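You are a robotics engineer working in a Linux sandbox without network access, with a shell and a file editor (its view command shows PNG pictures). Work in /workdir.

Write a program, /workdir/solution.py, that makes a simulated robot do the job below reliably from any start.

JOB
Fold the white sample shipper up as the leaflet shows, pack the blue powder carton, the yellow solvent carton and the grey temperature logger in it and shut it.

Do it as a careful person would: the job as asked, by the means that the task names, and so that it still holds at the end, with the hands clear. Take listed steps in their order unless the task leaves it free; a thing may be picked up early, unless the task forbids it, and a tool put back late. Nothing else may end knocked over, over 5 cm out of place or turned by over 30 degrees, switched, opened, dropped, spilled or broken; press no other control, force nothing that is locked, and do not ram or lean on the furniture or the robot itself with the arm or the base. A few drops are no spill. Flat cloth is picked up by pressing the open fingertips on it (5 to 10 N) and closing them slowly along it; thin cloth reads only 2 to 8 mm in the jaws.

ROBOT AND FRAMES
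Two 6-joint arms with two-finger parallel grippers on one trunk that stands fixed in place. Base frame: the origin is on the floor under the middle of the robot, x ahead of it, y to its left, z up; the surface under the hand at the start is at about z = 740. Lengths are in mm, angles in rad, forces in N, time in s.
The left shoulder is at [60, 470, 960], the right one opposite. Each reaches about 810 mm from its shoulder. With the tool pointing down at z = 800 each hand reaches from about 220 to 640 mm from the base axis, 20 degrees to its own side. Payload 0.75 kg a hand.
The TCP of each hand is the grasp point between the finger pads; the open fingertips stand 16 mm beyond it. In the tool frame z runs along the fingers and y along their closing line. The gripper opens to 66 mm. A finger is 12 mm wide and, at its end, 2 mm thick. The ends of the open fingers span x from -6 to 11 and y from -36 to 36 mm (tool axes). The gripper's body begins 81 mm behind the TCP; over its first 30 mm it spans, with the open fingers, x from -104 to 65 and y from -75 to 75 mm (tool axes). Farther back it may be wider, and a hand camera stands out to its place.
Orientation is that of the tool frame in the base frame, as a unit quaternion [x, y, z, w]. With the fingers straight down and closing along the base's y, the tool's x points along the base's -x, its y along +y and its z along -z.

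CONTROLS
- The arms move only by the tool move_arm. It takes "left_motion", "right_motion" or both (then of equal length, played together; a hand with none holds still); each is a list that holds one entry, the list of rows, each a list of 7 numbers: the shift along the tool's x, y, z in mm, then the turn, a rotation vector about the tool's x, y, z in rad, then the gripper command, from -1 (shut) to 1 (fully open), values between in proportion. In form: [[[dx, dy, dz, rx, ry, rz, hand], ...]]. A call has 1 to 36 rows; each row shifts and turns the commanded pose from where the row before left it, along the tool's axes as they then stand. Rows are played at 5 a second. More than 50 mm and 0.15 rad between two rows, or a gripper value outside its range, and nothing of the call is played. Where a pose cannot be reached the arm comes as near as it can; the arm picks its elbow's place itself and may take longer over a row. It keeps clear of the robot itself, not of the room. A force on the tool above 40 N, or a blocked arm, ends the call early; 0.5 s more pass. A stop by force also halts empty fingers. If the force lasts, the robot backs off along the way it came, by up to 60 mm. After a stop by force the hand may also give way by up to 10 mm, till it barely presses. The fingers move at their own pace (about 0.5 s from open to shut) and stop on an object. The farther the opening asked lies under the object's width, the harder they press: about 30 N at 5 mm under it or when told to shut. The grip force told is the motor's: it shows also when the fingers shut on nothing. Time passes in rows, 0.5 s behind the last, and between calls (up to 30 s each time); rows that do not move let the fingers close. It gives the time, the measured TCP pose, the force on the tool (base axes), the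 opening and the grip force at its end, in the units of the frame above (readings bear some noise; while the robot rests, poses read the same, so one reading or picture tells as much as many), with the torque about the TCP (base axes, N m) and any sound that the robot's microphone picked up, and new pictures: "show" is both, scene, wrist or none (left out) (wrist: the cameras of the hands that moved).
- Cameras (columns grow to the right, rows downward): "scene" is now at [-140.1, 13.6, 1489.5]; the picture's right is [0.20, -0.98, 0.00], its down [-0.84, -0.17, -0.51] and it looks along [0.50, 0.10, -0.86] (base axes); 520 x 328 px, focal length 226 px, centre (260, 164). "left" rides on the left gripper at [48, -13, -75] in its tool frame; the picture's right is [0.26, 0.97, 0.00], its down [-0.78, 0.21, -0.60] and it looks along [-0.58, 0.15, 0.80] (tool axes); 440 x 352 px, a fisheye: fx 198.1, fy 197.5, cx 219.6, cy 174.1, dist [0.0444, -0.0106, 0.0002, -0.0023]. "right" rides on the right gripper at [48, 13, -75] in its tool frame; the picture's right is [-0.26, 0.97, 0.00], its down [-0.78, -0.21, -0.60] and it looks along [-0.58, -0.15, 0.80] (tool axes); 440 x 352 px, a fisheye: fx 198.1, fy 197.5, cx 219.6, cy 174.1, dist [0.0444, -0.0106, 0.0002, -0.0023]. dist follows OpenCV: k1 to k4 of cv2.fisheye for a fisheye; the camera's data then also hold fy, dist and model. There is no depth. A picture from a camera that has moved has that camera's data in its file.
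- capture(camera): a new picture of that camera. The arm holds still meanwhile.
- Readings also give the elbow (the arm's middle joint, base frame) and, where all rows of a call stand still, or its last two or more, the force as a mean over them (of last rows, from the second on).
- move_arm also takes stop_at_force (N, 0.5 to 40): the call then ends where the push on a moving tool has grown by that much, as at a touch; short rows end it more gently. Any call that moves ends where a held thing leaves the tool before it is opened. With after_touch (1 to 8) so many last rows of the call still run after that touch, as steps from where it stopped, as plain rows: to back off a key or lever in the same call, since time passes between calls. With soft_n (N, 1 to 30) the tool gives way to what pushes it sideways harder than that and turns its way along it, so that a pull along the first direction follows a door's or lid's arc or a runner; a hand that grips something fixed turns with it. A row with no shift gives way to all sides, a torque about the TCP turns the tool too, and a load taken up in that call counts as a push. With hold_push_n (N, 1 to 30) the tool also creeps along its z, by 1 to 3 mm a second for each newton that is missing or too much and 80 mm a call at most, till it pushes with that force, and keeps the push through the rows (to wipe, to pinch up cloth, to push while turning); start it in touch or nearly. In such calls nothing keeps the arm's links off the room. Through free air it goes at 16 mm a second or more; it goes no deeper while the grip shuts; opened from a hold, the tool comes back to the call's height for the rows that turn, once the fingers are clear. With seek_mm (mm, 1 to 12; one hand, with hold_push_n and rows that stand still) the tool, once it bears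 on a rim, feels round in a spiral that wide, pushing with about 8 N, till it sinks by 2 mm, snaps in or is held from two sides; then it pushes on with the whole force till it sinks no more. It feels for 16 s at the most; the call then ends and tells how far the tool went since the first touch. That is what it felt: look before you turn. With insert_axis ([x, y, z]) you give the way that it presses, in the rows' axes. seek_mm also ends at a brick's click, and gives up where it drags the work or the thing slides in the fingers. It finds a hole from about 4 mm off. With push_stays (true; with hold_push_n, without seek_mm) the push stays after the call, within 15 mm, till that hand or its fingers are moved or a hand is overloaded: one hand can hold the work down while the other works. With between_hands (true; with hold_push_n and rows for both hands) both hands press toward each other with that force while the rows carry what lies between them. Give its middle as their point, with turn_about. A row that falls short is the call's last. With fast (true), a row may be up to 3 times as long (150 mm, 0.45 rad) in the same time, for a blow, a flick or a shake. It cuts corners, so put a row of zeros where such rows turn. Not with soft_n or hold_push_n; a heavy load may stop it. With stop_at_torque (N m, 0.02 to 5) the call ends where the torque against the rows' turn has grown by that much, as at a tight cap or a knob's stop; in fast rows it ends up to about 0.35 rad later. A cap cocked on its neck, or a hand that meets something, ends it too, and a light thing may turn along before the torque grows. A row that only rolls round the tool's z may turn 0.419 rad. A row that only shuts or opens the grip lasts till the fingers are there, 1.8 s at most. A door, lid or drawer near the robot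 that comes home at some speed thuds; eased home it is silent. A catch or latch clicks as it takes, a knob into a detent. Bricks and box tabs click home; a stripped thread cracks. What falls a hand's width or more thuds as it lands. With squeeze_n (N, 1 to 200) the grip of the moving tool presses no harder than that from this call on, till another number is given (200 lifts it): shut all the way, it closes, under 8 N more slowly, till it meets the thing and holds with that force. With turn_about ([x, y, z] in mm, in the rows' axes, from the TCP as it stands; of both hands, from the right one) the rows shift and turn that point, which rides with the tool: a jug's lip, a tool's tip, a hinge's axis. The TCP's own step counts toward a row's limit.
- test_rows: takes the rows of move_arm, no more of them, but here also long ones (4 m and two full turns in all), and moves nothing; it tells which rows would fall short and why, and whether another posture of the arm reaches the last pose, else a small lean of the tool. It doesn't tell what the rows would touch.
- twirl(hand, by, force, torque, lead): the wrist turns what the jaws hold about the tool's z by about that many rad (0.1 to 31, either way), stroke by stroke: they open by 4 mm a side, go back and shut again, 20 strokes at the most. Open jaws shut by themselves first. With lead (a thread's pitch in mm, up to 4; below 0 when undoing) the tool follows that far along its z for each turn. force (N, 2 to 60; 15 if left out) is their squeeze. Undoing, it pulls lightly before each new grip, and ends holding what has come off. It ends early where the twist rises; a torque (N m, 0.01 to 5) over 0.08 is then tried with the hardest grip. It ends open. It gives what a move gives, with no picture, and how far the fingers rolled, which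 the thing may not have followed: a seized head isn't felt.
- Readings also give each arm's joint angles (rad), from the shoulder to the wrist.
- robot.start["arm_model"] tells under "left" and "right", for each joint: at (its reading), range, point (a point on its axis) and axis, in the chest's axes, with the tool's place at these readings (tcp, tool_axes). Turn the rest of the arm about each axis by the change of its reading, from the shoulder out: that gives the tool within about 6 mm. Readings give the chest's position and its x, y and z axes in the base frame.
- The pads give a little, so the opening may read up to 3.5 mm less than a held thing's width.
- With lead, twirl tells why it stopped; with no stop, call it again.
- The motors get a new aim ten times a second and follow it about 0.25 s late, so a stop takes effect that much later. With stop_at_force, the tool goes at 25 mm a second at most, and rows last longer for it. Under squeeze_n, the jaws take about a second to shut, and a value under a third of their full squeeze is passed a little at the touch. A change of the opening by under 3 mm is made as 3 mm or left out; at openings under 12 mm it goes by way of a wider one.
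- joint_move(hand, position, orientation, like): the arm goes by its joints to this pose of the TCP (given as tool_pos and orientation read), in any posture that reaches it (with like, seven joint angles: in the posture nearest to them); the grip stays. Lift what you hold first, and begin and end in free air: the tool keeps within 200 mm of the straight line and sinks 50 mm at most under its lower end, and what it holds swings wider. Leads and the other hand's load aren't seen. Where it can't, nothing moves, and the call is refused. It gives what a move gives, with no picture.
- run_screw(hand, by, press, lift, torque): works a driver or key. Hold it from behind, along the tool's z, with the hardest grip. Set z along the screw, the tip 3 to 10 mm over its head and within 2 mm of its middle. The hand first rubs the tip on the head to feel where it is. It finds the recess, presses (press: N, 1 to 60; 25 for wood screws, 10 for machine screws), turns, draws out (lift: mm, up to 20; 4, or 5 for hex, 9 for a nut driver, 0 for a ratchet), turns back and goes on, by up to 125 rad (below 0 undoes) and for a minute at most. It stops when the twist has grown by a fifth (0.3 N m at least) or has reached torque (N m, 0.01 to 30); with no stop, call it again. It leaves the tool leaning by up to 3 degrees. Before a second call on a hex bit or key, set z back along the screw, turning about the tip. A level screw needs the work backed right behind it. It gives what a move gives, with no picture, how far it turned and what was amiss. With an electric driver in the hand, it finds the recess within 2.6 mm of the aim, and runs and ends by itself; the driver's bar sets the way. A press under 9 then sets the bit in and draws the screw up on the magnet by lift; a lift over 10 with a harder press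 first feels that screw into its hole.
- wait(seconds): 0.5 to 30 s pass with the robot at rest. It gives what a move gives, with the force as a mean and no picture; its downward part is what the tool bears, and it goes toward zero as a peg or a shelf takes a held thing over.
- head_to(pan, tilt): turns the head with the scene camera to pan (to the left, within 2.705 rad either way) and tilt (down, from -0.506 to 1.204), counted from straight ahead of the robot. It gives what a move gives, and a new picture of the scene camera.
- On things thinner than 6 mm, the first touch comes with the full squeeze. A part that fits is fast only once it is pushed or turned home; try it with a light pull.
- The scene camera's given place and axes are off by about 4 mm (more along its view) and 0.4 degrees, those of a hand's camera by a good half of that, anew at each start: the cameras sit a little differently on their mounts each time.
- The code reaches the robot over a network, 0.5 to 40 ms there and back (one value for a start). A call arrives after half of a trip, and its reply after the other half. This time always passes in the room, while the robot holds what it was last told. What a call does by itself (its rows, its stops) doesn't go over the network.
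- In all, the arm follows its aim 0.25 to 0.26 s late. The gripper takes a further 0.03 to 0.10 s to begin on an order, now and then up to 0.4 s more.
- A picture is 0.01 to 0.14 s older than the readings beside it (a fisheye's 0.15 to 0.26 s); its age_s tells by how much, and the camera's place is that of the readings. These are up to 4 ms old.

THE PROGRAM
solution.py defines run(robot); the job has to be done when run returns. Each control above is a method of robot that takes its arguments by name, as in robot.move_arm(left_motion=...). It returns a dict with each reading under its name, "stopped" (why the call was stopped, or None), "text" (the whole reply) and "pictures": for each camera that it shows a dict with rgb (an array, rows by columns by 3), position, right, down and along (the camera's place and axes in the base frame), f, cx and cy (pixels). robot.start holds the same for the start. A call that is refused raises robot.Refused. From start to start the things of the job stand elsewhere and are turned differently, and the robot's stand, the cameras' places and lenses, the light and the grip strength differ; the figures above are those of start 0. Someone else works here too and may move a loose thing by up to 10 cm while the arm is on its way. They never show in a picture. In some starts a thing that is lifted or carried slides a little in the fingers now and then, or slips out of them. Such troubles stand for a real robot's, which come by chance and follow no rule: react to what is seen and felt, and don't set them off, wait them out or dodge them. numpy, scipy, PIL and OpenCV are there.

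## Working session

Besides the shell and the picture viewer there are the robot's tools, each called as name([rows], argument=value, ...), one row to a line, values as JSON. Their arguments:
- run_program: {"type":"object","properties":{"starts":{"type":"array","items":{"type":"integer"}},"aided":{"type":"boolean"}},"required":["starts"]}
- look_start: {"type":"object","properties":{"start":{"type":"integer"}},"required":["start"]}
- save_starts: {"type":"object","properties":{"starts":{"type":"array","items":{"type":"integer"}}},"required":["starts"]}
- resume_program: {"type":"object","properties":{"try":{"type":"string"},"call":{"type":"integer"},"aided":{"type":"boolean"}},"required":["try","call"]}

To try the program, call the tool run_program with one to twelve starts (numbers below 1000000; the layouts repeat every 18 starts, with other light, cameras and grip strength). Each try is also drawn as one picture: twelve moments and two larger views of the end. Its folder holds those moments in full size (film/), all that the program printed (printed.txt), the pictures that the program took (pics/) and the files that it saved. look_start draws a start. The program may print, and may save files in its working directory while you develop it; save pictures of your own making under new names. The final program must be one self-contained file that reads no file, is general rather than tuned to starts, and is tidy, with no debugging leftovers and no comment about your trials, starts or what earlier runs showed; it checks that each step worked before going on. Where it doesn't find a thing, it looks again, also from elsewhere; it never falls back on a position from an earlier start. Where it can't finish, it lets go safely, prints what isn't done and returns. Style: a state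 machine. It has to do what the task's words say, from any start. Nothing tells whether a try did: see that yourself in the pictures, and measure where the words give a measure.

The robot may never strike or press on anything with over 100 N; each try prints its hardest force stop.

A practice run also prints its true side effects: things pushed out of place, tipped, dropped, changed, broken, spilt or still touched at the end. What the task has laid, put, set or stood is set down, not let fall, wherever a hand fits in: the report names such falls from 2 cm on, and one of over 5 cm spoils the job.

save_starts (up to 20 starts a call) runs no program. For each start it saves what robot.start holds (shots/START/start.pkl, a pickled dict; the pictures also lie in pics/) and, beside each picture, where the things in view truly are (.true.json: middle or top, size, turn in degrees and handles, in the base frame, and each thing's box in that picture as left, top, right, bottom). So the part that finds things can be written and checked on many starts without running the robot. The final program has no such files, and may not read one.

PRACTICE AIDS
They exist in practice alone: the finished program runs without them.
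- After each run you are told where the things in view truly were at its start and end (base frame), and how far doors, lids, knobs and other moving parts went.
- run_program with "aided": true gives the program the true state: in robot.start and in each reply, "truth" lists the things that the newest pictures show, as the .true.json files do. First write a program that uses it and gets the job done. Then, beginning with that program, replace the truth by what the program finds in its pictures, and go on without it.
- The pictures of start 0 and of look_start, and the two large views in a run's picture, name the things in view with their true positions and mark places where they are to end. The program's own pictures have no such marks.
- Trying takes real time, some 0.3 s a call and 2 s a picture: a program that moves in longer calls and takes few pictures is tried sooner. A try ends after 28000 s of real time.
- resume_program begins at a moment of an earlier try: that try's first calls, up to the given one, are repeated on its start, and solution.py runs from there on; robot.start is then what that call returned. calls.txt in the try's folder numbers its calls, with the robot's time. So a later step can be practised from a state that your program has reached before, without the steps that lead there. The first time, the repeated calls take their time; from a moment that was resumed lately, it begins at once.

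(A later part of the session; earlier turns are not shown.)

```bash
cd /workdir && cat fin/f_job.py
```

```text
# ---------------------------------------------------------------------------- the job

class State(enum.Enum):
    """The steps of the job; each value says what is left undone if the job ends there."""

    SURVEY = 'finding the blank'
    CALIBRATE = 'calibrating the arms'
    CLEAR = 'moving the items out of the way'
    PLACE = 'bringing the blank between the hands'
    SIDES = 'raising the sides'
    FRONT_EARS = 'folding the front ears in'
    BACK_EARS = 'folding the back ears in'
    FRONT_WALL = 'raising the front wall'
    LOCK = 'locking the inner wall'
    LID = 'raising the lid'
    TUCKS = 'folding the wings and the flap'
    PACK = 'packing the items'
    SHUT = 'shutting the lid'
    CHECK = 'checking the shipper'
    DONE = 'nothing'


PARKING_Y = -205
FOLLOWS, LOST_TURN = 0.75, 4
FRONT_EARS_STATION = (371, -32, 0)
BACK_EARS_STATION = (375, 40, 0)
FRONT_WALL_STATION = (375, 40, 0)
PACKING_STATION = (385, -30, 0)
SLOTS = {'blue carton': -50, 'yellow carton': -4, 'logger': 46}
ROLLED = {'left side': 89, 'right side': 89, 'left front ear': 89, 'right front ear': 89,
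          'front wall': 90, 'wall top': 82, 'inner wall': 97}
SHUT = {'back wall': 87, 'lid': 93}
WALL_GUESSES = [dict(zip(FRONT_CHAIN, (angle, 0.8 * bend, 1.2 * bend)))
                for angle in range(0, 91, 10) for bend in range(0, 91, 10)]
RAISED, SPRUNG, AJAR = ({'back wall': wall, 'lid': lid} for wall, lid in ((42, 0), (48, 30), (82, 72)))

# guesses at the hinges that a step may have left at any angle when it went wrong
AT_STAKE = {
    State.SIDES: [sweep('left side'), sweep('right side')],
    State.FRONT_EARS: [sweep('left side', 'left front ear'), sweep('right side', 'right front ear')],
    State.BACK_EARS: [sweep('left side', 'left back ear'), sweep('right side', 'right back ear')],
    State.FRONT_WALL: [WALL_GUESSES, sweep('left side')],
    State.LOCK: [WALL_GUESSES],
    State.LID: [sweep('right wing')],
    State.TUCKS: [sweep('right wing'), sweep('left wing'), sweep('flap')],
}
POSTURES = {
    State.LID: [RAISED, {'back wall': 22}, {'back wall': 0}],
    State.TUCKS: [RAISED],
    State.SHUT: [SPRUNG, RAISED, AJAR, SHUT],
}


class Job(Workcell):
    """One method for each state; it does its step, checks it and gives the next state."""

    def __init__(self, robot):
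        super().__init__(robot)
        self.state, self.packed, self.holding_tray = State.SURVEY, {}, False

    # ------------------------------------------------------------------------ getting ready

    def survey(self):
        for arm in self.rig.arms:
            self.rig.settle(arm, arm.rest)
        for pan in HEAD_PANS:
            view = self.overview(pan)
            self.box.expect({'x': 420, 'y': 200, 'yaw': 0}, 200)
            try:
                self.find_box({'scene': view}, 260, 180)
            except Setback:
                continue
            self.table = Table(view, self.box)
            self.eyes.brink = self.table.front
            return State.CALIBRATE
        raise Setback('the blank is not to be seen')

    def calibrate_arms(self):
        self.calibrate(3)
        return State.CLEAR

    def room(self, point, item):
        """How far the other items are from a point."""
        return min(np.linalg.norm(other.pose.p - point) for other in self.items.values() if other is not item)

    def parked(self, item):
        return item.points()[:, 1].max() < PARKING_Y and item['x'] > 280 and self.room(item.pose.p, item) > 62

    def free_places(self, item, xs, ys):
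        spots = [(x, y) for y in ys for x in xs
                 if self.table.margin((x, y)) > 29 and self.room((x, y, TABLE), item) > 84]
        return [on_table(x, y, yaw) for x, y in spots[:8] for yaw in (0, 180, 30, 210, -30, 150)]

    def clear(self):
        missing = self.find_items(SLOTS)
        if missing:
            raise Setback(f'the {missing[0]} is not to be seen')
        in_the_way = [item for item in self.items.values() if not self.parked(item)]
        if not in_the_way:
            return State.PLACE
        item = min(in_the_way, key=lambda item: item['y'])
        try:
            places = self.free_places(item, range(310, 600, 15), (-244, -234, -330))
            carry = Carry(self, self.right, item, places, 42).approach()
        except Unreachable:
            self.withdraw()
            places = self.free_places(item, range(300, 460, 30), (-30, 20))
            carry = Carry(self, self.left, item, places, 42).approach()
        carry.run()
        self.withdraw()
        return State.CLEAR

    def drag(self, goal):
        """Draw the blank's middle to a goal with one fingertip."""
        to_box = self.box.pose.R.T
        spot = BLANK_MIDDLE + to_box @ [np.clip(340 - (self.box.pose @ BLANK_MIDDLE)[0], -50, 50), 0, 0]
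        self.hold_down(self.left, spot[:2], 180 - self.box['yaw'], (to_box @ [0, 15, 0])[:2], 10)
        self.feel(self.left, CARD)
        shift = goal - self.box.pose @ BLANK_MIDDLE
        self.rig.play(self.left.path().by(shift, 18).pause(2))
        self.box.expect({'x': self.box['x'] + shift[0], 'y': self.box['y'] + shift[1]}, 20)
        self.lift_off(self.left)
        self.find_box({'scene': self.overview()}, 60, 30)

    def stroke(self, goal, turn):
        """Turn the blank with a fingertip of each hand while its middle goes to a goal."""
        def tips(arm, part, height):
            middle = self.box.pose @ BLANK_MIDDLE * (1 - part) + goal * part
            spot = middle + (aside - arm.sign * 75) * level(90 + turn * (part - 0.5)) + UP * height
            return tips_at(spot, pointing(180, (np.interp(spot[0], (370, 500), (0, -25)), -20 * arm.sign)))

        def off_crease(shift):
            across = (shift + np.array([-75, 75])) * sin(90 - turn / 2 - self.box['yaw'])
            return min(13, *abs(BLANK_MIDDLE[1] + across - self.box.crease('lid')[0][1]))

        arms, aside = self.rig.arms, max((0, -10, 10, -20, 20), key=off_crease)
        self.track(self.look(*(self.route(arm, tips(arm, 0, 70), 0) for arm in arms)))
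        self.rig.play(*(arm.path().line(tips(arm, 0, 15)).line(tips(arm, 0, CARD), 6) for arm in arms))
        self.rig.play(*(arm.path().press(-10 * UP) for arm in arms), squeeze_n=200)
        for arm in arms:
            self.feel(arm, CARD)
        travel = np.linalg.norm(goal - self.box.pose @ BLANK_MIDDLE) + abs(turn) * 75 * RAD
        paths = [arm.path() for arm in arms]
        for part, path in itertools.product(steps_to(0, travel, 9) / travel, paths):
            drag = unit(tips(path.arm, part, 0).p - tips(path.arm, part - 0.01, 0).p)
            path.to(tips(path.arm, part, CARD), 3 * drag - 10 * UP)
        self.rig.play(*(path.pause(2) for path in paths))
        yaw = self.box['yaw'] + turn * FOLLOWS
        self.box.expect(dict(zip(POSE_KEYS, (*(goal - rz(yaw) @ BLANK_MIDDLE)[:2], yaw))), 8)
        views = self.look(*(arm.path().press(NO_FORCE, 2).back(70) for arm in arms))
        self.find_box({'scene': views['scene']}, 30, 25)
        self.track(views)

    def slide(self, x, y, yaw, slack=1):
        """Bring the blank to a station while its middle panels still lie flat."""
        goal = on_table(x, y, yaw) @ BLANK_MIDDLE
        turning_place = np.array([np.clip(self.table.back - 245, 310, 430), 45, TABLE])
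        for _ in range(12):
            middle, turn = self.box.pose @ BLANK_MIDDLE, wrap(yaw - self.box['yaw'])
            target = turning_place if abs(turn) > 62 else goal
            if abs(turn) < 4 * slack and np.linalg.norm(goal - middle) < 9 * slack:
                return self.withdraw()
            if np.linalg.norm(target - middle) > 110 or np.linalg.norm(middle - shoulder('right')) > 760:
                self.withdraw()
                self.drag(turning_place)
            else:
                self.stroke(target, np.clip((turn + LOST_TURN * np.sign(turn) * (abs(turn) > 4)) / FOLLOWS, -62, 62))
        raise Setback('the blank does not follow the fingertips')

    def sides_station(self):
        return np.clip(self.table.back - 255, 335, 400), 0, -55

    def place(self):
        self.slide(*self.sides_station())
        self.calibrate(5)
        return State.SIDES

    # ------------------------------------------------------------------------ the tray

    def sides(self):
        for worker, holder in (self.rig.arms, self.rig.arms[::-1]):
            if self.box[worker.side + ' side'] < SideWall.UPRIGHT - 12:
                self.slide(*self.sides_station())
                heading, lean = (180, (27, 0)) if holder is self.right else (-150, (-27, 13))
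                self.hold_down(holder, (holder.sign * 26, SideWall.Y), heading, lean, 22)
                SideWall(self, worker).work()
                self.lift_off(holder)
                self.withdraw()
        return State.FRONT_EARS

    def ears(self, worker, end, y):
        for side, sign in SIGN.items():
            ear = f'{side} {end} ear'
            if self.box[ear] < 72:
                pinch = Pinch(self, worker, ear, (sign * 111.5, y), 90 + 90 * sign, worker.sign)
                pinch.take(30, {side + ' side': 86, ear: max(0, self.box[ear])})
                pinch.fold(150, {side + ' side': 83})
                if self.box[ear] < 72:
                    raise Setback(f'the {ear} has sprung back')

    def front_ears(self):
        self.slide(*FRONT_EARS_STATION)
        self.hold_down(self.left, (0, 175), 130, (0, 25))
        self.ears(self.right, 'front', -89)
        self.lift_off(self.left)
        self.withdraw()
        return State.BACK_EARS

    def back_ears(self):
        self.slide(*BACK_EARS_STATION)
        self.hold_down(self.right, (0, -122), 180, (0, -34))
        self.ears(self.left, 'back', 86)
        self.lift_off(self.right)
        self.withdraw()
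        return State.FRONT_WALL

    def rock(self, top=42):
        """Pin the front wall to the table and tip the rest up by the left side, which leaves the wall raised."""
        self.hold_down(self.right, (15, -90), 180, (15, -30))
        pinch = Pinch(self, self.left, 'left side', (-113, 15), -25, 1)
        pinch.take(30, {'left side': 88})
        hinge = self.box.pose @ np.array([0, -59, 0])
        tipped = lambda angle: about(hinge, rot(level(self.box['yaw']) * angle)) @ pinch.pose()
        for first, last, rows in ((0, top, 25), (top, 22, 0)):
            path = self.left.path()
            for angle in steps_to(first, last, 4):
                path.line(tipped(angle))
            self.rig.play(path.pause(rows))
        self.rig.play(self.right.path().press(NO_FORCE, 2).by(self.box.pose.R @ [0, -45, 60]))
        path = self.left.path()
        for angle in steps_to(22, 0, 4):
            path.line(tipped(angle))
        self.rig.play(path)
        self.box.loosen(['left side'], 6)
        self.track(pinch.release(), [{'front wall': angle} for angle in (22, 10, 0)])

    def front_wall(self):
        if self.rig.clicks or self.box['front wall'] > 72:
            self.box.expect(ROLLED, 3)
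            return State.LOCK
        down = lambda: sum(self.box[hinge] for hinge in FRONT_CHAIN) < 12
        self.slide(*FRONT_WALL_STATION, slack=1 if down() else 2)
        if down():
            self.rock()
        if down():
            raise Setback('the front wall stays down')
        self.hold_down(self.left, (-10, 47), -120, (0, 38))
        wall = InnerWall(self, self.right)
        if self.box['wall top'] + self.box['inner wall'] > 35:
            wall.roll_bent()
        else:
            wall.roll_flat()
        wall.seat()
        self.lift_off(self.right, self.left)
        self.box.expect(ROLLED, 3)
        self.withdraw()
        if not self.rig.clicks:
            self.inspect([{}], WALL_GUESSES)
        return State.FRONT_WALL

    def press_rim(self, x):
        """Press on the top of the front wall, which drives the tabs home."""
        arm, at = self.right, lambda z: self.over((x, RIM_Y + 1, z), 90)
        self.track(self.look(self.route(arm, at(RIM_Z + 45), 0)))
        path = arm.path().line(at(RIM_Z + 12)).line(at(RIM_Z + 3), 3)
        for push in (6, 12, 20):
            path.line(at(RIM_Z + 3 - push / 6), force=-push * UP).pause(2)
        self.rig.play(path)
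        self.lift_off(arm)

    def lock(self):
        """Press the tabs into their slots until they have clicked."""
        if self.box['front wall'] < 72:
            return State.FRONT_WALL
        for x in (0, -45, 45):
            if self.rig.clicks < 2:
                self.press_rim(x)
            if not self.rig.clicks:
                wall = InnerWall(self, self.right)
                wall.straddle()
                wall.seat()
                self.lift_off(self.right)
        if not self.rig.clicks:
            raise Setback('the tabs have not clicked home')
        self.box.expect(ROLLED, 3)
        self.withdraw()
        return State.LID

    # ------------------------------------------------------------------------ the lid

    def on_wall(self, z=20):
        return self.over((WALL_GRIP_X, RIM_Y, z), 180)

    def move_tray(self, x, y, yaw):
        """Pinch the front wall with the right hand, and slide the tray to a station."""
        arm = self.right
        if not self.holding_tray:
            self.track(self.look(self.route(arm, self.on_wall(85), 36)))
            self.rig.play(arm.path().line(self.on_wall(), 12).grip(0, 4), squeeze_n=200)
            if not 6 < self.rig.opening(arm) < 13:
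                raise Setback('the front wall is not between the fingers')
            self.holding_tray = True
        self.box.expect({'x': x, 'y': y, 'yaw': self.box['yaw'] + wrap(yaw - self.box['yaw'])}, 2)
        self.track(self.look(arm.path().press(-4 * UP, 1).line(self.on_wall(), 10)))

    def let_tray_go(self):
        self.rig.play(self.right.path().grip(30, 3).press(NO_FORCE, 1).back(65))
        self.holding_tray = False

    def wing(self, sign):
        side = 'left' if sign < 0 else 'right'
        return Pinch(self, self.left, side + ' wing', (sign * 109, 181), -90 - 28 * sign, -1)

    def lid(self):
        """Tip the tray to get the lid off the table, take it by a wing, raise it and fold that wing."""
        if self.box['back wall'] > 30:
            return State.TUCKS
        self.move_tray(385, 10, 32)
        edge = self.box.pose @ np.array([0, -60.5, 0])
        tipped = lambda angle: about(edge, rot(level(self.box['yaw']) * angle))
        path, pinch, start = self.right.path().press(NO_FORCE, 1), self.wing(1), self.box['back wall']
        for angle in steps_to(0, 22, 3):
            path.line(tipped(angle) @ self.on_wall())
        self.rig.play(path)
        pinch.take(56, carried=tipped(22))
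        left, right = self.left.path(), self.right.path()
        for part in steps_to(0, 1, 0.06):
            tilt = tipped(22 * max(0, 1 - 2 * part))
            left.to(tilt @ pinch.pose({'back wall': start + (90 - start) * part}))
            right.to(tilt @ self.on_wall(), -4 * part * UP)
        self.rig.play(left, right)
        self.rig.wait(6)
        path = self.left.path()
        for angle in steps_to(90, 52, 5):
            path.line(pinch.pose({'back wall': angle}))
        self.rig.play(path)
        self.box.expect({'back wall': 44}, 5)
        pinch.fold(153, {'back wall': 52})
        return State.TUCKS

    def tucks(self):
        flap = Pinch(self, self.left, 'flap', (-52, 232), -55, -1)
        for pinch, top, wall, station in ((self.wing(1), 153, 52, (385, 10, 32)), (self.wing(-1), 153, 52, (385, 18, -40)),
                                          (flap, 103, 46, (385, 18, -40))):
            if self.box[pinch.panel] < SPRING_BACK * top - 16:
                if abs(wrap(station[2] - self.box['yaw'])) > 10 or not self.holding_tray:
                    self.rig.play(self.route(self.left, self.left.rest))
                    self.move_tray(*station)
                pinch.take(50)
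                pinch.fold(top, {'back wall': wall})
                return State.TUCKS
        self.rig.play(self.route(self.left, self.left.rest))
        self.move_tray(*PACKING_STATION)
        self.let_tray_go()
        self.press_rim(0)
        self.withdraw()
        return State.PACK

    def peer_in(self, item):
        """Look for an item in the tray; tell whether it is there."""
        view = self.look(self.route(self.right, self.over((0, -15, 110), 90), OPEN))['right']
        self.withdraw()
        item.state.update(x=self.box['x'], y=self.box['y'])
        return match_item(view, item, 72, self.box.pose) > 0.3

    def put_in(self, item):
        """Carry an item to its slot in the tray; tell whether there was a way to."""
        goals = [self.box.pose @ Pose((SLOTS[item.name] + x, y, CARD), rz(yaw))
                 for x, y, yaw in itertools.product((0, 3, -3), (2, 18, -12), (90, -90))]
        try:
            carry = Carry(self, self.right, item, goals, 56).approach()
        except Unreachable:
            return False
        views = carry.run()
        if match_item(views['right'], item, 9, self.box.pose) < 0.1:
            raise Setback(f'the {item.name} is not in the tray')
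        self.track(views)
        self.withdraw()
        return True

    def pack(self):
        waiting = [name for name in SLOTS if name not in self.packed]
        if not waiting:
            return State.SHUT
        for name, place in self.packed.items():
            self.items[name].put(self.box.pose @ place)
        fallen_in = self.find_items(waiting)
        for name in fallen_in:
            if not self.peer_in(self.items[name]):
                raise Setback(f'the {name} is not to be seen')
        for name in fallen_in + waiting:
            place = lambda: self.box.pose.inverse() @ self.items[name].pose
            if self.put_in(self.items[name]) or name in fallen_in and abs(place().p[0] - SLOTS[name]) < 20:
                self.packed[name] = place()
                return State.PACK
        raise Setback(f'there is no room to grip the {waiting[0]}')

    def tuck_in(self):
        """Bring the lid down with the left hand and tuck the flap in with the right."""
        left, right, rig, in_box = self.left, self.right, self.rig, lambda vector: self.box.pose.R @ vector

        def outside(panel, y, changes, gap=0):
            return self.box.pose.inverse() @ (self.box.frames(changes)[panel] @ np.array([0, y, -gap]))

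        def on_lid(wall, lid, lean=40, width=55, gap=0):
            return self.over(outside('lid', 150, {'back wall': wall, 'lid': lid}, gap), 180, (0, lean), -width / 2 - 2)

        def on_flap(lid, flap, gap=0):
            return self.over(outside('flap', 231, {'back wall': 90, 'lid': lid, 'flap': flap}, gap), 180, (0, -42), 2)

        across_rim = lambda reach, z: self.over((0, RIM_Y + reach, z), 180, (0, -57), -2)
        behind = self.over((0, 230, 85), 180, (0, 69))
        self.track(self.look(self.route(right, across_rim(-10, 90), 0), self.route(left, behind, 0)))
        wall, lid = self.box['back wall'] - 3, min(self.box['lid'], 35)
        rig.play(right.path().line(across_rim(12, 56)).line(across_rim(12, RIM_Z - 2), 4).press(-14 * UP), squeeze_n=200)
        path = left.path().line(on_lid(wall, lid, 69, 0, 2), 12)
        for part in steps_to(0, 1, 0.125):
            path.line(on_lid(wall + (90 - wall) * part, lid + 10 * part, 69 - 24 * part, 0))
        for angle in steps_to(lid + 10, 58, 5.5):
            width, lean = np.interp(angle - lid, (10, 40 - lid / 2), (0, 55)), np.interp(angle, (10, 40), (45, 40))
            path.grip(width).line(on_lid(90, angle, lean, width), force=in_box([0, -3 * cos(angle), -3 * sin(angle)]))
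        rig.play(path)
        rig.play(right.path().press(NO_FORCE, 2).line(across_rim(10, 55), 4).line(across_rim(-40, 58)))
        rig.play(left.path().line(on_lid(90, 65), 2, -3 * UP).pause(2))
        path = right.path().line(on_flap(65, 50, 14)).line(on_flap(65, 58), 5)
        for angle in steps_to(58, 112, 7):
            path.line(on_flap(65, angle), force=in_box([0, 5, 0]))
        rig.play(path)
        lowering, tucking = left.path(), right.path()
        for angle in steps_to(65, 76, 2.2):
            lowering.to(on_lid(90, angle))
            tucking.to(on_flap(angle, 112 - 0.6 * (angle - 65)))
        rig.play(lowering, tucking)
        rig.play(right.path().press(NO_FORCE, 2).by(in_box([0, -20, 12]), 7).line(self.on_top(-50, 100)))

    def on_top(self, y, z):
        return self.over((0, y, z), 180, (0, -20))

    def shut(self):
        shift, turn = self.box.pose.distance(on_table(*PACKING_STATION))
        if self.box['lid'] > 55:
            self.rig.play(self.route(self.right, self.on_top(-50, 110), 0))
        elif shift > 20 or turn > 8:
            self.move_tray(*PACKING_STATION)
            self.let_tray_go()
            return State.SHUT
        else:
            self.tuck_in()
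        self.rig.play(self.right.path().line(self.on_top(-35, 75)).line(self.on_top(-38, 49), 5, -6 * UP).pause(4))
        self.lift_off(self.left)
        self.lift_off(self.right)
        return State.CHECK

    def check(self):
        """See that the lid stays down by itself, with nothing of the contents in sight."""
        self.box.expect(SPRUNG, 6)
        self.withdraw()
        self.rig.wait(5)
        views = self.inspect(POSTURES[State.SHUT])
        inside = self.box.pose @ np.insert(grid(1, 0.1) * [75, 48], 2, 34, axis=1)
        if any(sample(view.yellow, view.project(inside)).mean() > 0.01 for view in views.values()):
            self.find_box(views, 30, 10, [SPRUNG, RAISED])
        return State.DONE if all(abs(self.box[hinge] - angle) < 9 for hinge, angle in SHUT.items()) else State.SHUT

    # ------------------------------------------------------------------------ the state machine

    def let_go(self):
        """Open whatever pinches, and draw both hands back, a hand that holds the card down last."""
        self.holding_tray = False
        for arm in sorted(self.rig.arms, key=lambda arm: arm.force[2] < -15):
            opening = self.rig.opening(arm)
            astride = arm is self.right and self.state in (State.FRONT_WALL, State.LOCK)
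            self.rig.regain(arm, OPEN if astride else min(OPEN, opening + 16) if opening > 0.8 else 0)

    def recover(self):
        self.let_go()
        if self.table is not None:
            self.withdraw()
            postures = POSTURES.get(self.state, [{}])
            self.find_box({'scene': self.overview()}, 110, 40, postures)
            if self.state in AT_STAKE or self.state in POSTURES:
                self.inspect(postures, *AT_STAKE.get(self.state, ()))

    def run(self):
        steps = {State.SURVEY: self.survey, State.CALIBRATE: self.calibrate_arms, State.CLEAR: self.clear,
                 State.PLACE: self.place, State.SIDES: self.sides, State.FRONT_EARS: self.front_ears,
                 State.BACK_EARS: self.back_ears, State.FRONT_WALL: self.front_wall, State.LOCK: self.lock,
                 State.LID: self.lid, State.TUCKS: self.tucks, State.PACK: self.pack, State.SHUT: self.shut,
                 State.CHECK: self.check}
        visits, upset = collections.Counter(), False
        while self.state is not State.DONE and visits[self.state] < 12:
            visits[self.state] += 1
            try:
                if upset:
                    self.recover()
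                self.state, upset = steps[self.state](), False
            except Setback as setback:
                print(f'Setback while {self.state.value}: {setback}.')
                upset = True
        if self.state is State.DONE:
            print('The shipper is folded, packed and shut.')
        else:
            with contextlib.suppress(Setback):
                self.let_go()
            print(f'Not done: {self.state.value} and all that follows.')


def run(robot):
    Job(robot).run()
```

```bash
cd /workdir && cat fin/c_arm.py fin/d_cell.py
```

```text
# ---------------------------------------------------------------------------- the arms

OPEN = 66.0
TIP = np.array([5.0, 0.0, 16.0])
PLATE_EDGE, PLATE_TOP = 185.0, 832.0
NO_FORCE = np.zeros(3)
ROWS_PER_CALL = 36
STRETCHED = 42


class Setback(Exception):
    """A step has not worked."""


class Unreachable(Setback):
    """A planned motion is beyond the arm, or its way is not free."""


def pointing(heading, lean=(0, 0)):
    """Fingers down, the tool's x toward the heading, and the wrist leaning toward x and y."""
    return rot([-lean[1], lean[0], 0]) @ rz(heading) @ np.diag([1.0, -1.0, -1.0])


def tips_at(point, R, beside=0):
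    """The tool pose that has the fingertips' middle, or a spot beside it on the closing line, at a point."""
    return Pose(np.asarray(point) - R @ (TIP + [0, beside, 0]), R)


def steps_to(first, last, step):
    """Evenly spaced values that lead from the first to the last, without the first."""
    return np.linspace(first, last, max(1, int(np.ceil(abs(last - first) / step))) + 1)[1:]


def cuboid(xs, ys, zs):
    return np.array(list(itertools.product(xs, ys, zs)), float)


@functools.lru_cache(maxsize=None)
def hand_shape(width):
    """The gripper in its tool frame: the faces of its convex parts, and points all over them."""
    finger = np.vstack([cuboid((0, 10), (0, 2), (16,)), cuboid((-26, 28), (0, 28), (-55,)),
                        cuboid((-22, 20), (4, 26), (-80,))]) + [0, width / 2, 0]
    parts = [finger, finger * [1, -1, 1],
             cuboid((-18, 15), (-75, 75), (-103, -80)), cuboid((-35, 22), (-28, 28), (-215, -95)),
             cuboid((-104, -35), (-22, 22), (-142, -97)), cuboid((15, 64), (-24, 24), (-96, -70))]
    between = np.array([a + (b - a) * k / 8 for part in parts for a, b in itertools.combinations(part, 2)
                        for k in range(1, 8)])
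    between = between[np.unique((between / 14).round(), axis=0, return_index=True)[1]]
    return [np.unique(ConvexHull(part).equations.round(4), axis=0) for part in parts], np.vstack(parts + [between])


class Arm:
    """One arm's planned state, and the commands that get its soft, sticky joints there.

    Joint angles are kept as they would read; `offsets` lead from them to the true angles.
    """

    STIFFNESS = np.array([146, 250, 230, 60, 100, 10.4]) * RAD
    SAG = np.array([0, 0.19, 0.12, 1.0, 0.4, 0])
    DRY_FRICTION = np.array([0.13, 0.38, 0.36, 0.1, 0.2, 0.1])
    LOAD_FRICTION = np.array([0, 0.105, 0, 0, 0, 0])

    def __init__(self, side):
        self.side, self.sign = side, SIGN[side]
        self.offsets, self.slip = np.zeros(6), np.zeros(6)
        self.q = self.command = None
        self.width, self.force = OPEN, NO_FORCE
        self.rest = Pose((290, -450 * self.sign, 1000), pointing(180))

    def path(self):
        return Path(self)

    def pose_at(self, q):
        return forward(self.side, q + self.offsets)

    def solve(self, pose):
        q = inverse(self.side, pose)
        if q is None or (q - self.offsets < JOINT_LOW).any() or (q - self.offsets > JOINT_HIGH).any():
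            raise Unreachable(f'the {self.side} arm does not reach {pose.p.round()}')
        return q - self.offsets

    def jacobian(self, q, point=TIP):
        """How a point of the tool moves, and how the tool turns, with each joint (per radian)."""
        tool, axes, origins = chain(self.side, q + self.offsets)
        return np.vstack([np.cross(axes, tool @ point - origins).T, axes.T])

    def points(self):
        """Points all over the hand and the forearm."""
        tool, _, origins = chain(self.side, self.q + self.offsets)
        forearm = np.linspace(origins[2], origins[3], 15)[:, None] + cuboid(*[(-22, 22)] * 3)
        return np.vstack([tool @ hand_shape(2 * round(self.width / 2))[1], forearm.reshape(-1, 3)])

    def clearance(self, q, width, points):
        """The gap between the hand or forearm and these points, the robot's plate or the table."""
        tool, _, origins = chain(self.side, q + self.offsets)
        faces, own = hand_shape(2 * round(width / 2))
        placed = tool @ own
        gaps = [np.maximum(placed[:, 0] - PLATE_EDGE, placed[:, 2] - PLATE_TOP).min() + 10,
                placed[own[:, 2] < -50, 2].min() - TABLE]
        local = tool.inverse() @ points
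        local = local[np.linalg.norm(local - [0, 0, -100], axis=1) < 190]
        gaps += [(local @ part[:, :3].T + part[:, 3]).max(1).min(initial=60) for part in faces]
        way = unit(origins[3] - origins[2])
        nearest = origins[2] + np.clip((points - origins[2]) @ way, 0, FOREARM)[:, None] * way
        return min(*gaps, np.linalg.norm(points - nearest, axis=1).min(initial=100) - 35)

    def aim(self, q, force, lead):
        """The pose to command so that the arm stands at q and its fingertips exert the force."""
        self.slip = np.clip(self.slip + lead + (q - self.q) / 0.1, -1, 1)
        self.q, self.force = q, force
        tool, axes, origins = chain(self.side, q)
        masses = ((1, origins[1:3].mean(0), 0.8), (2, origins[2:4].mean(0), 0.7), (5, origins[3] + tool.R[:, 2] * 70, 0.9))
        weight = sum(np.cross(axes, centre - origins)[:, 2] * (np.arange(6) <= link) * mass
                     for link, centre, mass in masses) * -9.81e-3
        push = force @ self.jacobian(q)[:3] / 1000
        friction = self.slip * (self.DRY_FRICTION + self.LOAD_FRICTION * abs(weight - push))
        return forward(self.side, q - self.SAG * weight + push / self.STIFFNESS + friction)

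    def row(self, target, width):
        step = self.command.inverse() @ target
        self.command, self.width = target, width
        return [float(value) for value in (*step.p, *rotvec(step.R) * RAD, 2 * width / OPEN - 1)]


class Path:
    """A motion of one arm, built up row by row: joint angles, opening and force at the fingertips."""

    def __init__(self, arm):
        self.arm, self.q, self.width, self.force = arm, arm.q, arm.width, arm.force
        self.steps = []

    @property
    def pose(self):
        return self.arm.pose_at(self.q)

    def _add(self, q, lead=0):
        self.q = q
        self.steps.append((q, self.width, self.force, lead))

    def to(self, pose, force=None):
        """One row to a pose close by."""
        q = self.arm.solve(pose)
        if abs(q - self.q).max() > 60:
            raise Unreachable(f'the {self.arm.side} wrist would flip over')
        self.force = self.force if force is None else np.array(force, float)
        self._add(q)
        return self

    def line(self, pose, step=25, force=None):
        start, first = self.pose, self.force
        shift, turn = start.distance(pose)
        for part in steps_to(0, 1, 1 / max(shift / step, turn / min(6.3, 0.57 * step), 1)):
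            self.to(start.toward(pose, part), None if force is None else first + (force - first) * part)
        return self

    def by(self, shift, step=25):
        return self.line(self.pose.shifted(shift), step)

    def back(self, distance):
        """Withdraw along the fingers."""
        return self.by(-distance * self.pose.R[:, 2])

    def swing(self, pose):
        """Go to a pose by the joints."""
        start, goal = self.q, self.arm.solve(pose)
        poses = [self.arm.pose_at(q) for q in np.linspace(start, goal, 9)]
        pace = (np.array([a.distance(b) for a, b in zip(poses, poses[1:])]) / [40, 7.8]).max()
        for part in steps_to(0, 1, 1 / max(8 * pace, 1)):
            self._add(start + (goal - start) * part)
        return self

    def grip(self, width, rows=0):
        self.width = width
        return self.pause(rows)

    def press(self, force, rows=3):
        for value in np.linspace(self.force, force, rows + 1)[1:]:
            self.force = value
            self._add(self.q)
        return self

    def ease(self, way, rows):
        """Take up the joints' friction for a motion that will set off this way."""
        lead = np.sign(np.linalg.solve(self.arm.jacobian(self.q), [*way, 0, 0, 0]).round(5)) * 2 / rows
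        for _ in range(rows):
            self._add(self.q, lead)
        return self

    def pause(self, rows):
        for _ in range(rows):
            self._add(self.q)
        return self

    def gaps(self, points):
        return np.array([self.arm.clearance(q, width, points) for q, width, _, _ in self.steps])


class Rig:
    """Plays paths on the robot and keeps its newest readings."""

    def __init__(self, robot):
        self.robot, self.reply, self.clicks = robot, robot.start, 0
        self.left, self.right = self.arms = Arm('left'), Arm('right')

    def call(self, name, **arguments):
        try:
            reply = getattr(self.robot, name)(**arguments)
        except self.robot.Refused as refusal:
            raise Unreachable(str(refusal)) from None
        self.reply = {**self.reply, **reply}
        self.clicks += sum(line.count('click') for line in reply['text'].splitlines() if line.startswith('heard'))
        return reply

    def joints(self, arm):
        return np.delete(self.reply[arm.side + '_joint angles'], 2) / RAD

    def tool(self, arm):
        """Where the tool truly is, by the readings."""
        return arm.pose_at(self.joints(arm))

    def opening(self, arm):
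        return self.reply[arm.side + '_width']

    def settle(self, arm, pose):
        """Go to a pose in free air by the robot's own planner, which makes the commanded pose known."""
        like = np.insert(arm.solve(pose), 2, 0) * RAD
        reply = self.call('joint_move', hand=arm.side, position=pose.p.tolist(),
                          orientation=Rotation.from_matrix(pose.R).as_quat().tolist(), like=like.tolist())
        if reply['stopped']:
            raise Setback(f"a move ended early: {reply['stopped']}")
        arm.command, arm.q, arm.force, arm.slip = pose, self.joints(arm), NO_FORCE, np.zeros(6)

    def regain(self, arm, width):
        """After a move that ended early: set the opening, draw back from wherever the hand is, and settle."""
        tool, grip = read_tool(self.reply, arm.side), 2 * width / OPEN - 1
        inward = unit(shoulder(arm.side) - tool.p) * (self.joints(arm)[2] < STRETCHED)
        away = unit(tool.R[2] - UP + tool.R.T @ inward) * 15 * (tool.p[2] < TABLE + 190)
        rows = [[0, 0, 0, 0, 0, 0, grip]] * 4 + [[*away.tolist(), 0, 0, 0, grip]] * 5
        self.call('move_arm', squeeze_n=200, **{arm.side + '_motion': [rows]})
        arm.width = width
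        try:
            self.settle(arm, read_tool(self.reply, arm.side).shifted(12 * UP))
        except Unreachable:
            self.settle(arm, arm.rest)

    def set_down(self, arm):
        """Lower what a hand holds until it touches."""
        tool = read_tool(self.reply, arm.side)
        rows = [[*(-5 * tool.R[2]).tolist(), 0, 0, 0, -1]] * int(np.clip((tool.p[2] - TABLE - 20) / 5, 1, ROWS_PER_CALL))
        self.call('move_arm', stop_at_force=15, **{arm.side + '_motion': [rows]})

    def play(self, *paths, show='none', **options):
        length = max(len(path.steps) for path in paths)
        motions = {path.arm.side + '_motion': [] for path in paths}
        for steps in zip(*(path.pause(length - len(path.steps)).steps for path in paths)):
            moves = [(path.arm, path.arm.command, path.arm.aim(q, force, lead), width)
                     for path, (q, width, force, lead) in zip(paths, steps)]
            pieces = int((np.array([start.distance(end) for _, start, end, _ in moves]) / [49, 8.5]).max()) + 1
            for (arm, start, end, width), rows in zip(moves, motions.values()):
                rows += [arm.row(start.toward(end, (k + 1) / pieces), width) for k in range(pieces)]
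        while rows:
            part = {name: [rows[:ROWS_PER_CALL]] for name, rows in motions.items()}
            for rows in motions.values():
                del rows[:ROWS_PER_CALL]
            reply = self.call('move_arm', show='none' if rows else show, **options, **part)
            short = [line for line in reply['text'].splitlines() if 'out of reach' in line]
            if reply['stopped'] or short:
                raise Setback(f"a move ended early: {reply['stopped'] or short[0]}")
        return reply

    def wait(self, seconds):
        self.call('wait', seconds=seconds)
# ---------------------------------------------------------------------------- looking and moving about

HEAD_PANS, HEAD_TILT = (0.1, -0.3, 0.5), 0.9
POSE_KEYS = ('x', 'y', 'yaw')


def sweep(*hinges):
    """Guesses that take these hinges through all their angles."""
    return [dict(zip(hinges, angles)) for angles in itertools.product(range(0, 91, 10), repeat=len(hinges))]


class Workcell:
    """What is known of the things on the table, and the looks and moves that all steps share."""

    def __init__(self, robot):
        self.rig = Rig(robot)
        self.left, self.right = self.rig.arms
        self.eyes = Eyes(robot.start)
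        self.box = Body('shipper', SHIPPER, CARD)
        self.items = {}
        self.table = None

    def views(self, reply):
        return {camera: self.eyes.view(camera, picture) for camera, picture in reply['pictures'].items()}

    def look(self, *paths):
        """Play the paths, let the arms come to rest and take pictures."""
        length = max(len(path.steps) for path in paths) + 3
        return self.views(self.rig.play(*(path.pause(length - len(path.steps)) for path in paths), show='both'))

    def overview(self, pan=HEAD_PANS[0]):
        return self.views(self.rig.call('head_to', pan=pan, tilt=HEAD_TILT))['scene']

    def vantage_views(self):
        """Views of the table from one place after another."""
        for pan in HEAD_PANS:
            yield self.overview(pan)
        for arm, x in itertools.product(self.rig.arms[::-1], (300, 450)):
            place = Pose((x, -270 * arm.sign, 960), pointing(110 * -arm.sign))
            view = self.look(self.route(arm, place))[arm.side]
            self.withdraw()
            yield view

    def best_fit(self, views, guesses):
        """Fit the shipper to the views from the likeliest guesses at some of its hinges, and keep the best fit.

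        The first guess stands unless another is clearly better. Gives the numbers of edge points
        that speak for the result and against it.
        """
        views, trials = list(views.values()), []
        agreement = lambda box, guess=None: np.sum([Outline(view, box, guess).agreement(view) for view in views], 0)
        others = guesses[1:]
        if len(others) > 3:
            others = sorted(others, key=lambda guess: agreement(self.box, guess) @ [-1, 1])[:3]
        for guess in [guesses[0], *others]:
            box = self.box.copy()
            box.loosen(('x', 'y'), 4)
            box.loosen(['yaw'], 2)
            box.loosen(box.hinges, 0.5)
            box.expect(guess, 6)
            matched, against = self.eyes.fit(box, views), agreement(box)[1]
            trials.append((matched - 2 * against - 14 * bool(trials), matched, against, box))
        _, matched, against, self.box = max(trials, key=lambda trial: trial[0])
        return matched, against

    def track(self, views, guesses=({},)):
        """Follow the shipper in new views, which have to bear it out."""
        before = self.box
        matched, against = self.best_fit(views, guesses)
        if matched < 25 or against > 6 + matched / 12:
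            self.box = before
            raise Setback('the shipper is not as it was expected')

    def find_box(self, views, reach, turn, postures=({},)):
        """Search for the shipper, in each of these postures, within a reach and a turn of where it was expected."""
        guesses = []
        for posture in postures:
            box = self.box.copy()
            box.state.update(posture)
            found = search(views['scene'], box, box['yaw'] + np.arange(-turn, turn + 1, 5), grid(reach, 6))
            if found and found[0][0] >= 10:
                guesses.append({**posture, **dict(zip(POSE_KEYS, found[0][1:]))})
        if not guesses:
            raise Setback('the shipper is not to be seen')
        self.best_fit(views, guesses)

    def inspect(self, postures, *groups):
        """Look at the shipper with every camera, and choose afresh from the postures and each group of guesses.

        The hands keep clear of the first posture, which is to be the tallest.
        """
        views = {}
        self.box.expect(postures[0], 6)
        for arm in self.rig.arms:
            for pose in self.viewpoints(arm, 1):
                views[arm.side] = self.look(self.route(arm, pose, OPEN))[arm.side]
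                self.withdraw()
        views['scene'] = self.overview()
        self.find_box(views, 90, 25, postures)
        for guesses in groups:
            self.best_fit(views, [{hinge: self.box[hinge] for hinge in guesses[0]}, *guesses])
        self.track(views)
        return views

    def find_items(self, names):
        """Find these items on the table, looking from elsewhere if need be; give those that do not show."""
        missing, others = list(names), [self.box]
        for view in self.vantage_views():
            for name in list(missing):
                item = make_item(name)
                if find_item(view, item, self.table, others):
                    self.items[name] = item
                    others.append(item)
                    missing.remove(name)
            if not missing:
                break
        return missing

    def in_tray(self, item):
        return self.box['front wall'] > 60 and (abs(self.box.pose.inverse() @ item.pose.p)[:2] < [85, 58]).all()

    def viewpoints(self, arm, count):
        """Poses, as unlike each other as can be, from which a hand's camera sees the blank."""
        middle, mount = self.box.pose @ BLANK_MIDDLE, self.eyes.mounts[arm.side]
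        home, obstacles, options = bearing(shoulder(arm.side) - middle), self.obstacles(arm), []
        leans = [(0, 0)] + [25 * level(home + turn)[:2] for turn in (-90, 0, 90, 180)]
        for distance, turn, lean in itertools.product((230, 310, 400, 480), range(-105, 106, 35), leans):
            R = pointing(home + turn, lean)
            pose = Pose(middle - R @ (mount.R[:, 2] * distance + mount.p), R)
            try:
                q = arm.solve(pose)
            except Unreachable:
                continue
            if pose.p[2] > TABLE + 90 and arm.clearance(q, OPEN, obstacles) > 40:
                options.append((distance, q, pose))
        options = [option for option in options if option[0] <= options[min(len(options) - 1, 30)][0]]
        chosen = options[:1]
        while len(chosen) < min(count, len(options)):
            chosen.append(max(options, key=lambda option: min(
                np.linalg.norm((option[1] - other[1]) * [3, 2, 2, 1, 1, 0.5]) for other in chosen)))
        return [pose for _, _, pose in sorted(chosen, key=lambda option: option[1][5])]

    def calibrate(self, count):
        """Learn the errors of joints and cameras from views of the flat blank."""
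        views = []
        for arm in self.rig.arms:
            for pose in self.viewpoints(arm, count):
                reply = self.rig.play(self.route(arm, pose, OPEN).pause(3), show='wrist')
                views.append(self.views(reply)[arm.side])
            self.withdraw()
        before, scene = self.box.pose, self.overview()
        self.track({'scene': scene})
        if max(self.box.pose.distance(before)) > 5:
            raise Setback('the blank has moved')
        views = [view for view in views if align(view, self.box)]
        self.box.expect({key: self.box[key] for key in POSE_KEYS}, 20)
        self.eyes.fit(self.box, [scene] + views, (14, 10, 6, 3, 2, 2), learn=True)
        self.take_offsets()

    def take_offsets(self):
        for arm in self.rig.arms:
            arm.offsets = self.eyes.joint_offsets(arm.side)

    def feel(self, arm, height, beside=0):
        """Learn from a fingertip that rests on a surface of known height."""
        tool, corners = self.rig.tool(arm), cuboid((0, 10), (beside - 1, beside + 1), (16,))
        lowest = corners[(tool @ corners)[:, 2].argmin()]
        miss = TABLE + height - (tool @ lowest)[2]
        if abs(miss) < 10:
            self.eyes.learn_height(arm.side, arm.jacobian(self.rig.joints(arm), lowest)[2] * RAD, miss)
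            self.take_offsets()

    def obstacles(self, arm, besides=None):
        other = self.left if arm is self.right else self.right
        things = [item.points() for name, item in self.items.items() if name != besides]
        raised = self.box.points()
        return np.vstack([other.points(), self.table.wall, raised[raised[:, 2] > TABLE + 6], *things])

    def route(self, arm, goal, width=None):
        """A free path through the air."""
        start, obstacles, best = arm.path().pose, self.obstacles(arm), (0, None)
        width = arm.width if width is None else width
        detours = [[], [goal.shifted(60 * UP)], [start.shifted(60 * UP)], [start.shifted(60 * UP), goal.shifted(60 * UP)],
                   [Pose(goal @ [0, 0, -70], goal.R)], [start.shifted(130 * UP), goal.shifted(130 * UP)],
                   [arm.rest], [start.shifted(60 * UP), arm.rest, Pose(goal @ [0, 0, -70], goal.R)]]
        at_ends = min(arm.clearance(q, width, obstacles) for q in (arm.q, arm.solve(goal)))
        for detour in detours:
            path = arm.path().grip(width)
            try:
                for pose in detour + [goal]:
                    path.swing(pose)
            except Unreachable:
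                continue
            gap = path.gaps(obstacles).min()
            if gap >= min(20, at_ends - 1):
                return path
            best = max(best, (gap, path), key=lambda entry: entry[0])
        if best[1] is None:
            raise Unreachable(f'the {arm.side} hand has no free way to {goal.p.round()}')
        return best[1]

    def withdraw(self):
        """Take both hands to their places of rest."""
        away = [arm for arm in self.rig.arms if max(arm.path().pose.distance(arm.rest)) > 30]
        if away:
            self.rig.play(*(self.route(arm, arm.rest) for arm in away))

    def over(self, point, heading, lean=(0, 0), beside=0):
        """A pose with the fingers down, given in the box frame."""
        return self.box.pose @ tips_at(point, pointing(heading, lean), beside)

    def hold_down(self, arm, spot, heading, lean, push=20):
        """Press the card on the table with the shut fingertips."""
        at = lambda height: self.over((*spot, height), heading, lean)
        self.track(self.look(self.route(arm, at(70), 0)))
        self.rig.play(arm.path().line(at(15)).line(at(CARD), 6).press(-push * UP), squeeze_n=200)

    def lift_off(self, *arms):
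        self.rig.play(*(arm.path().press(NO_FORCE, 2).back(60) for arm in arms))
```

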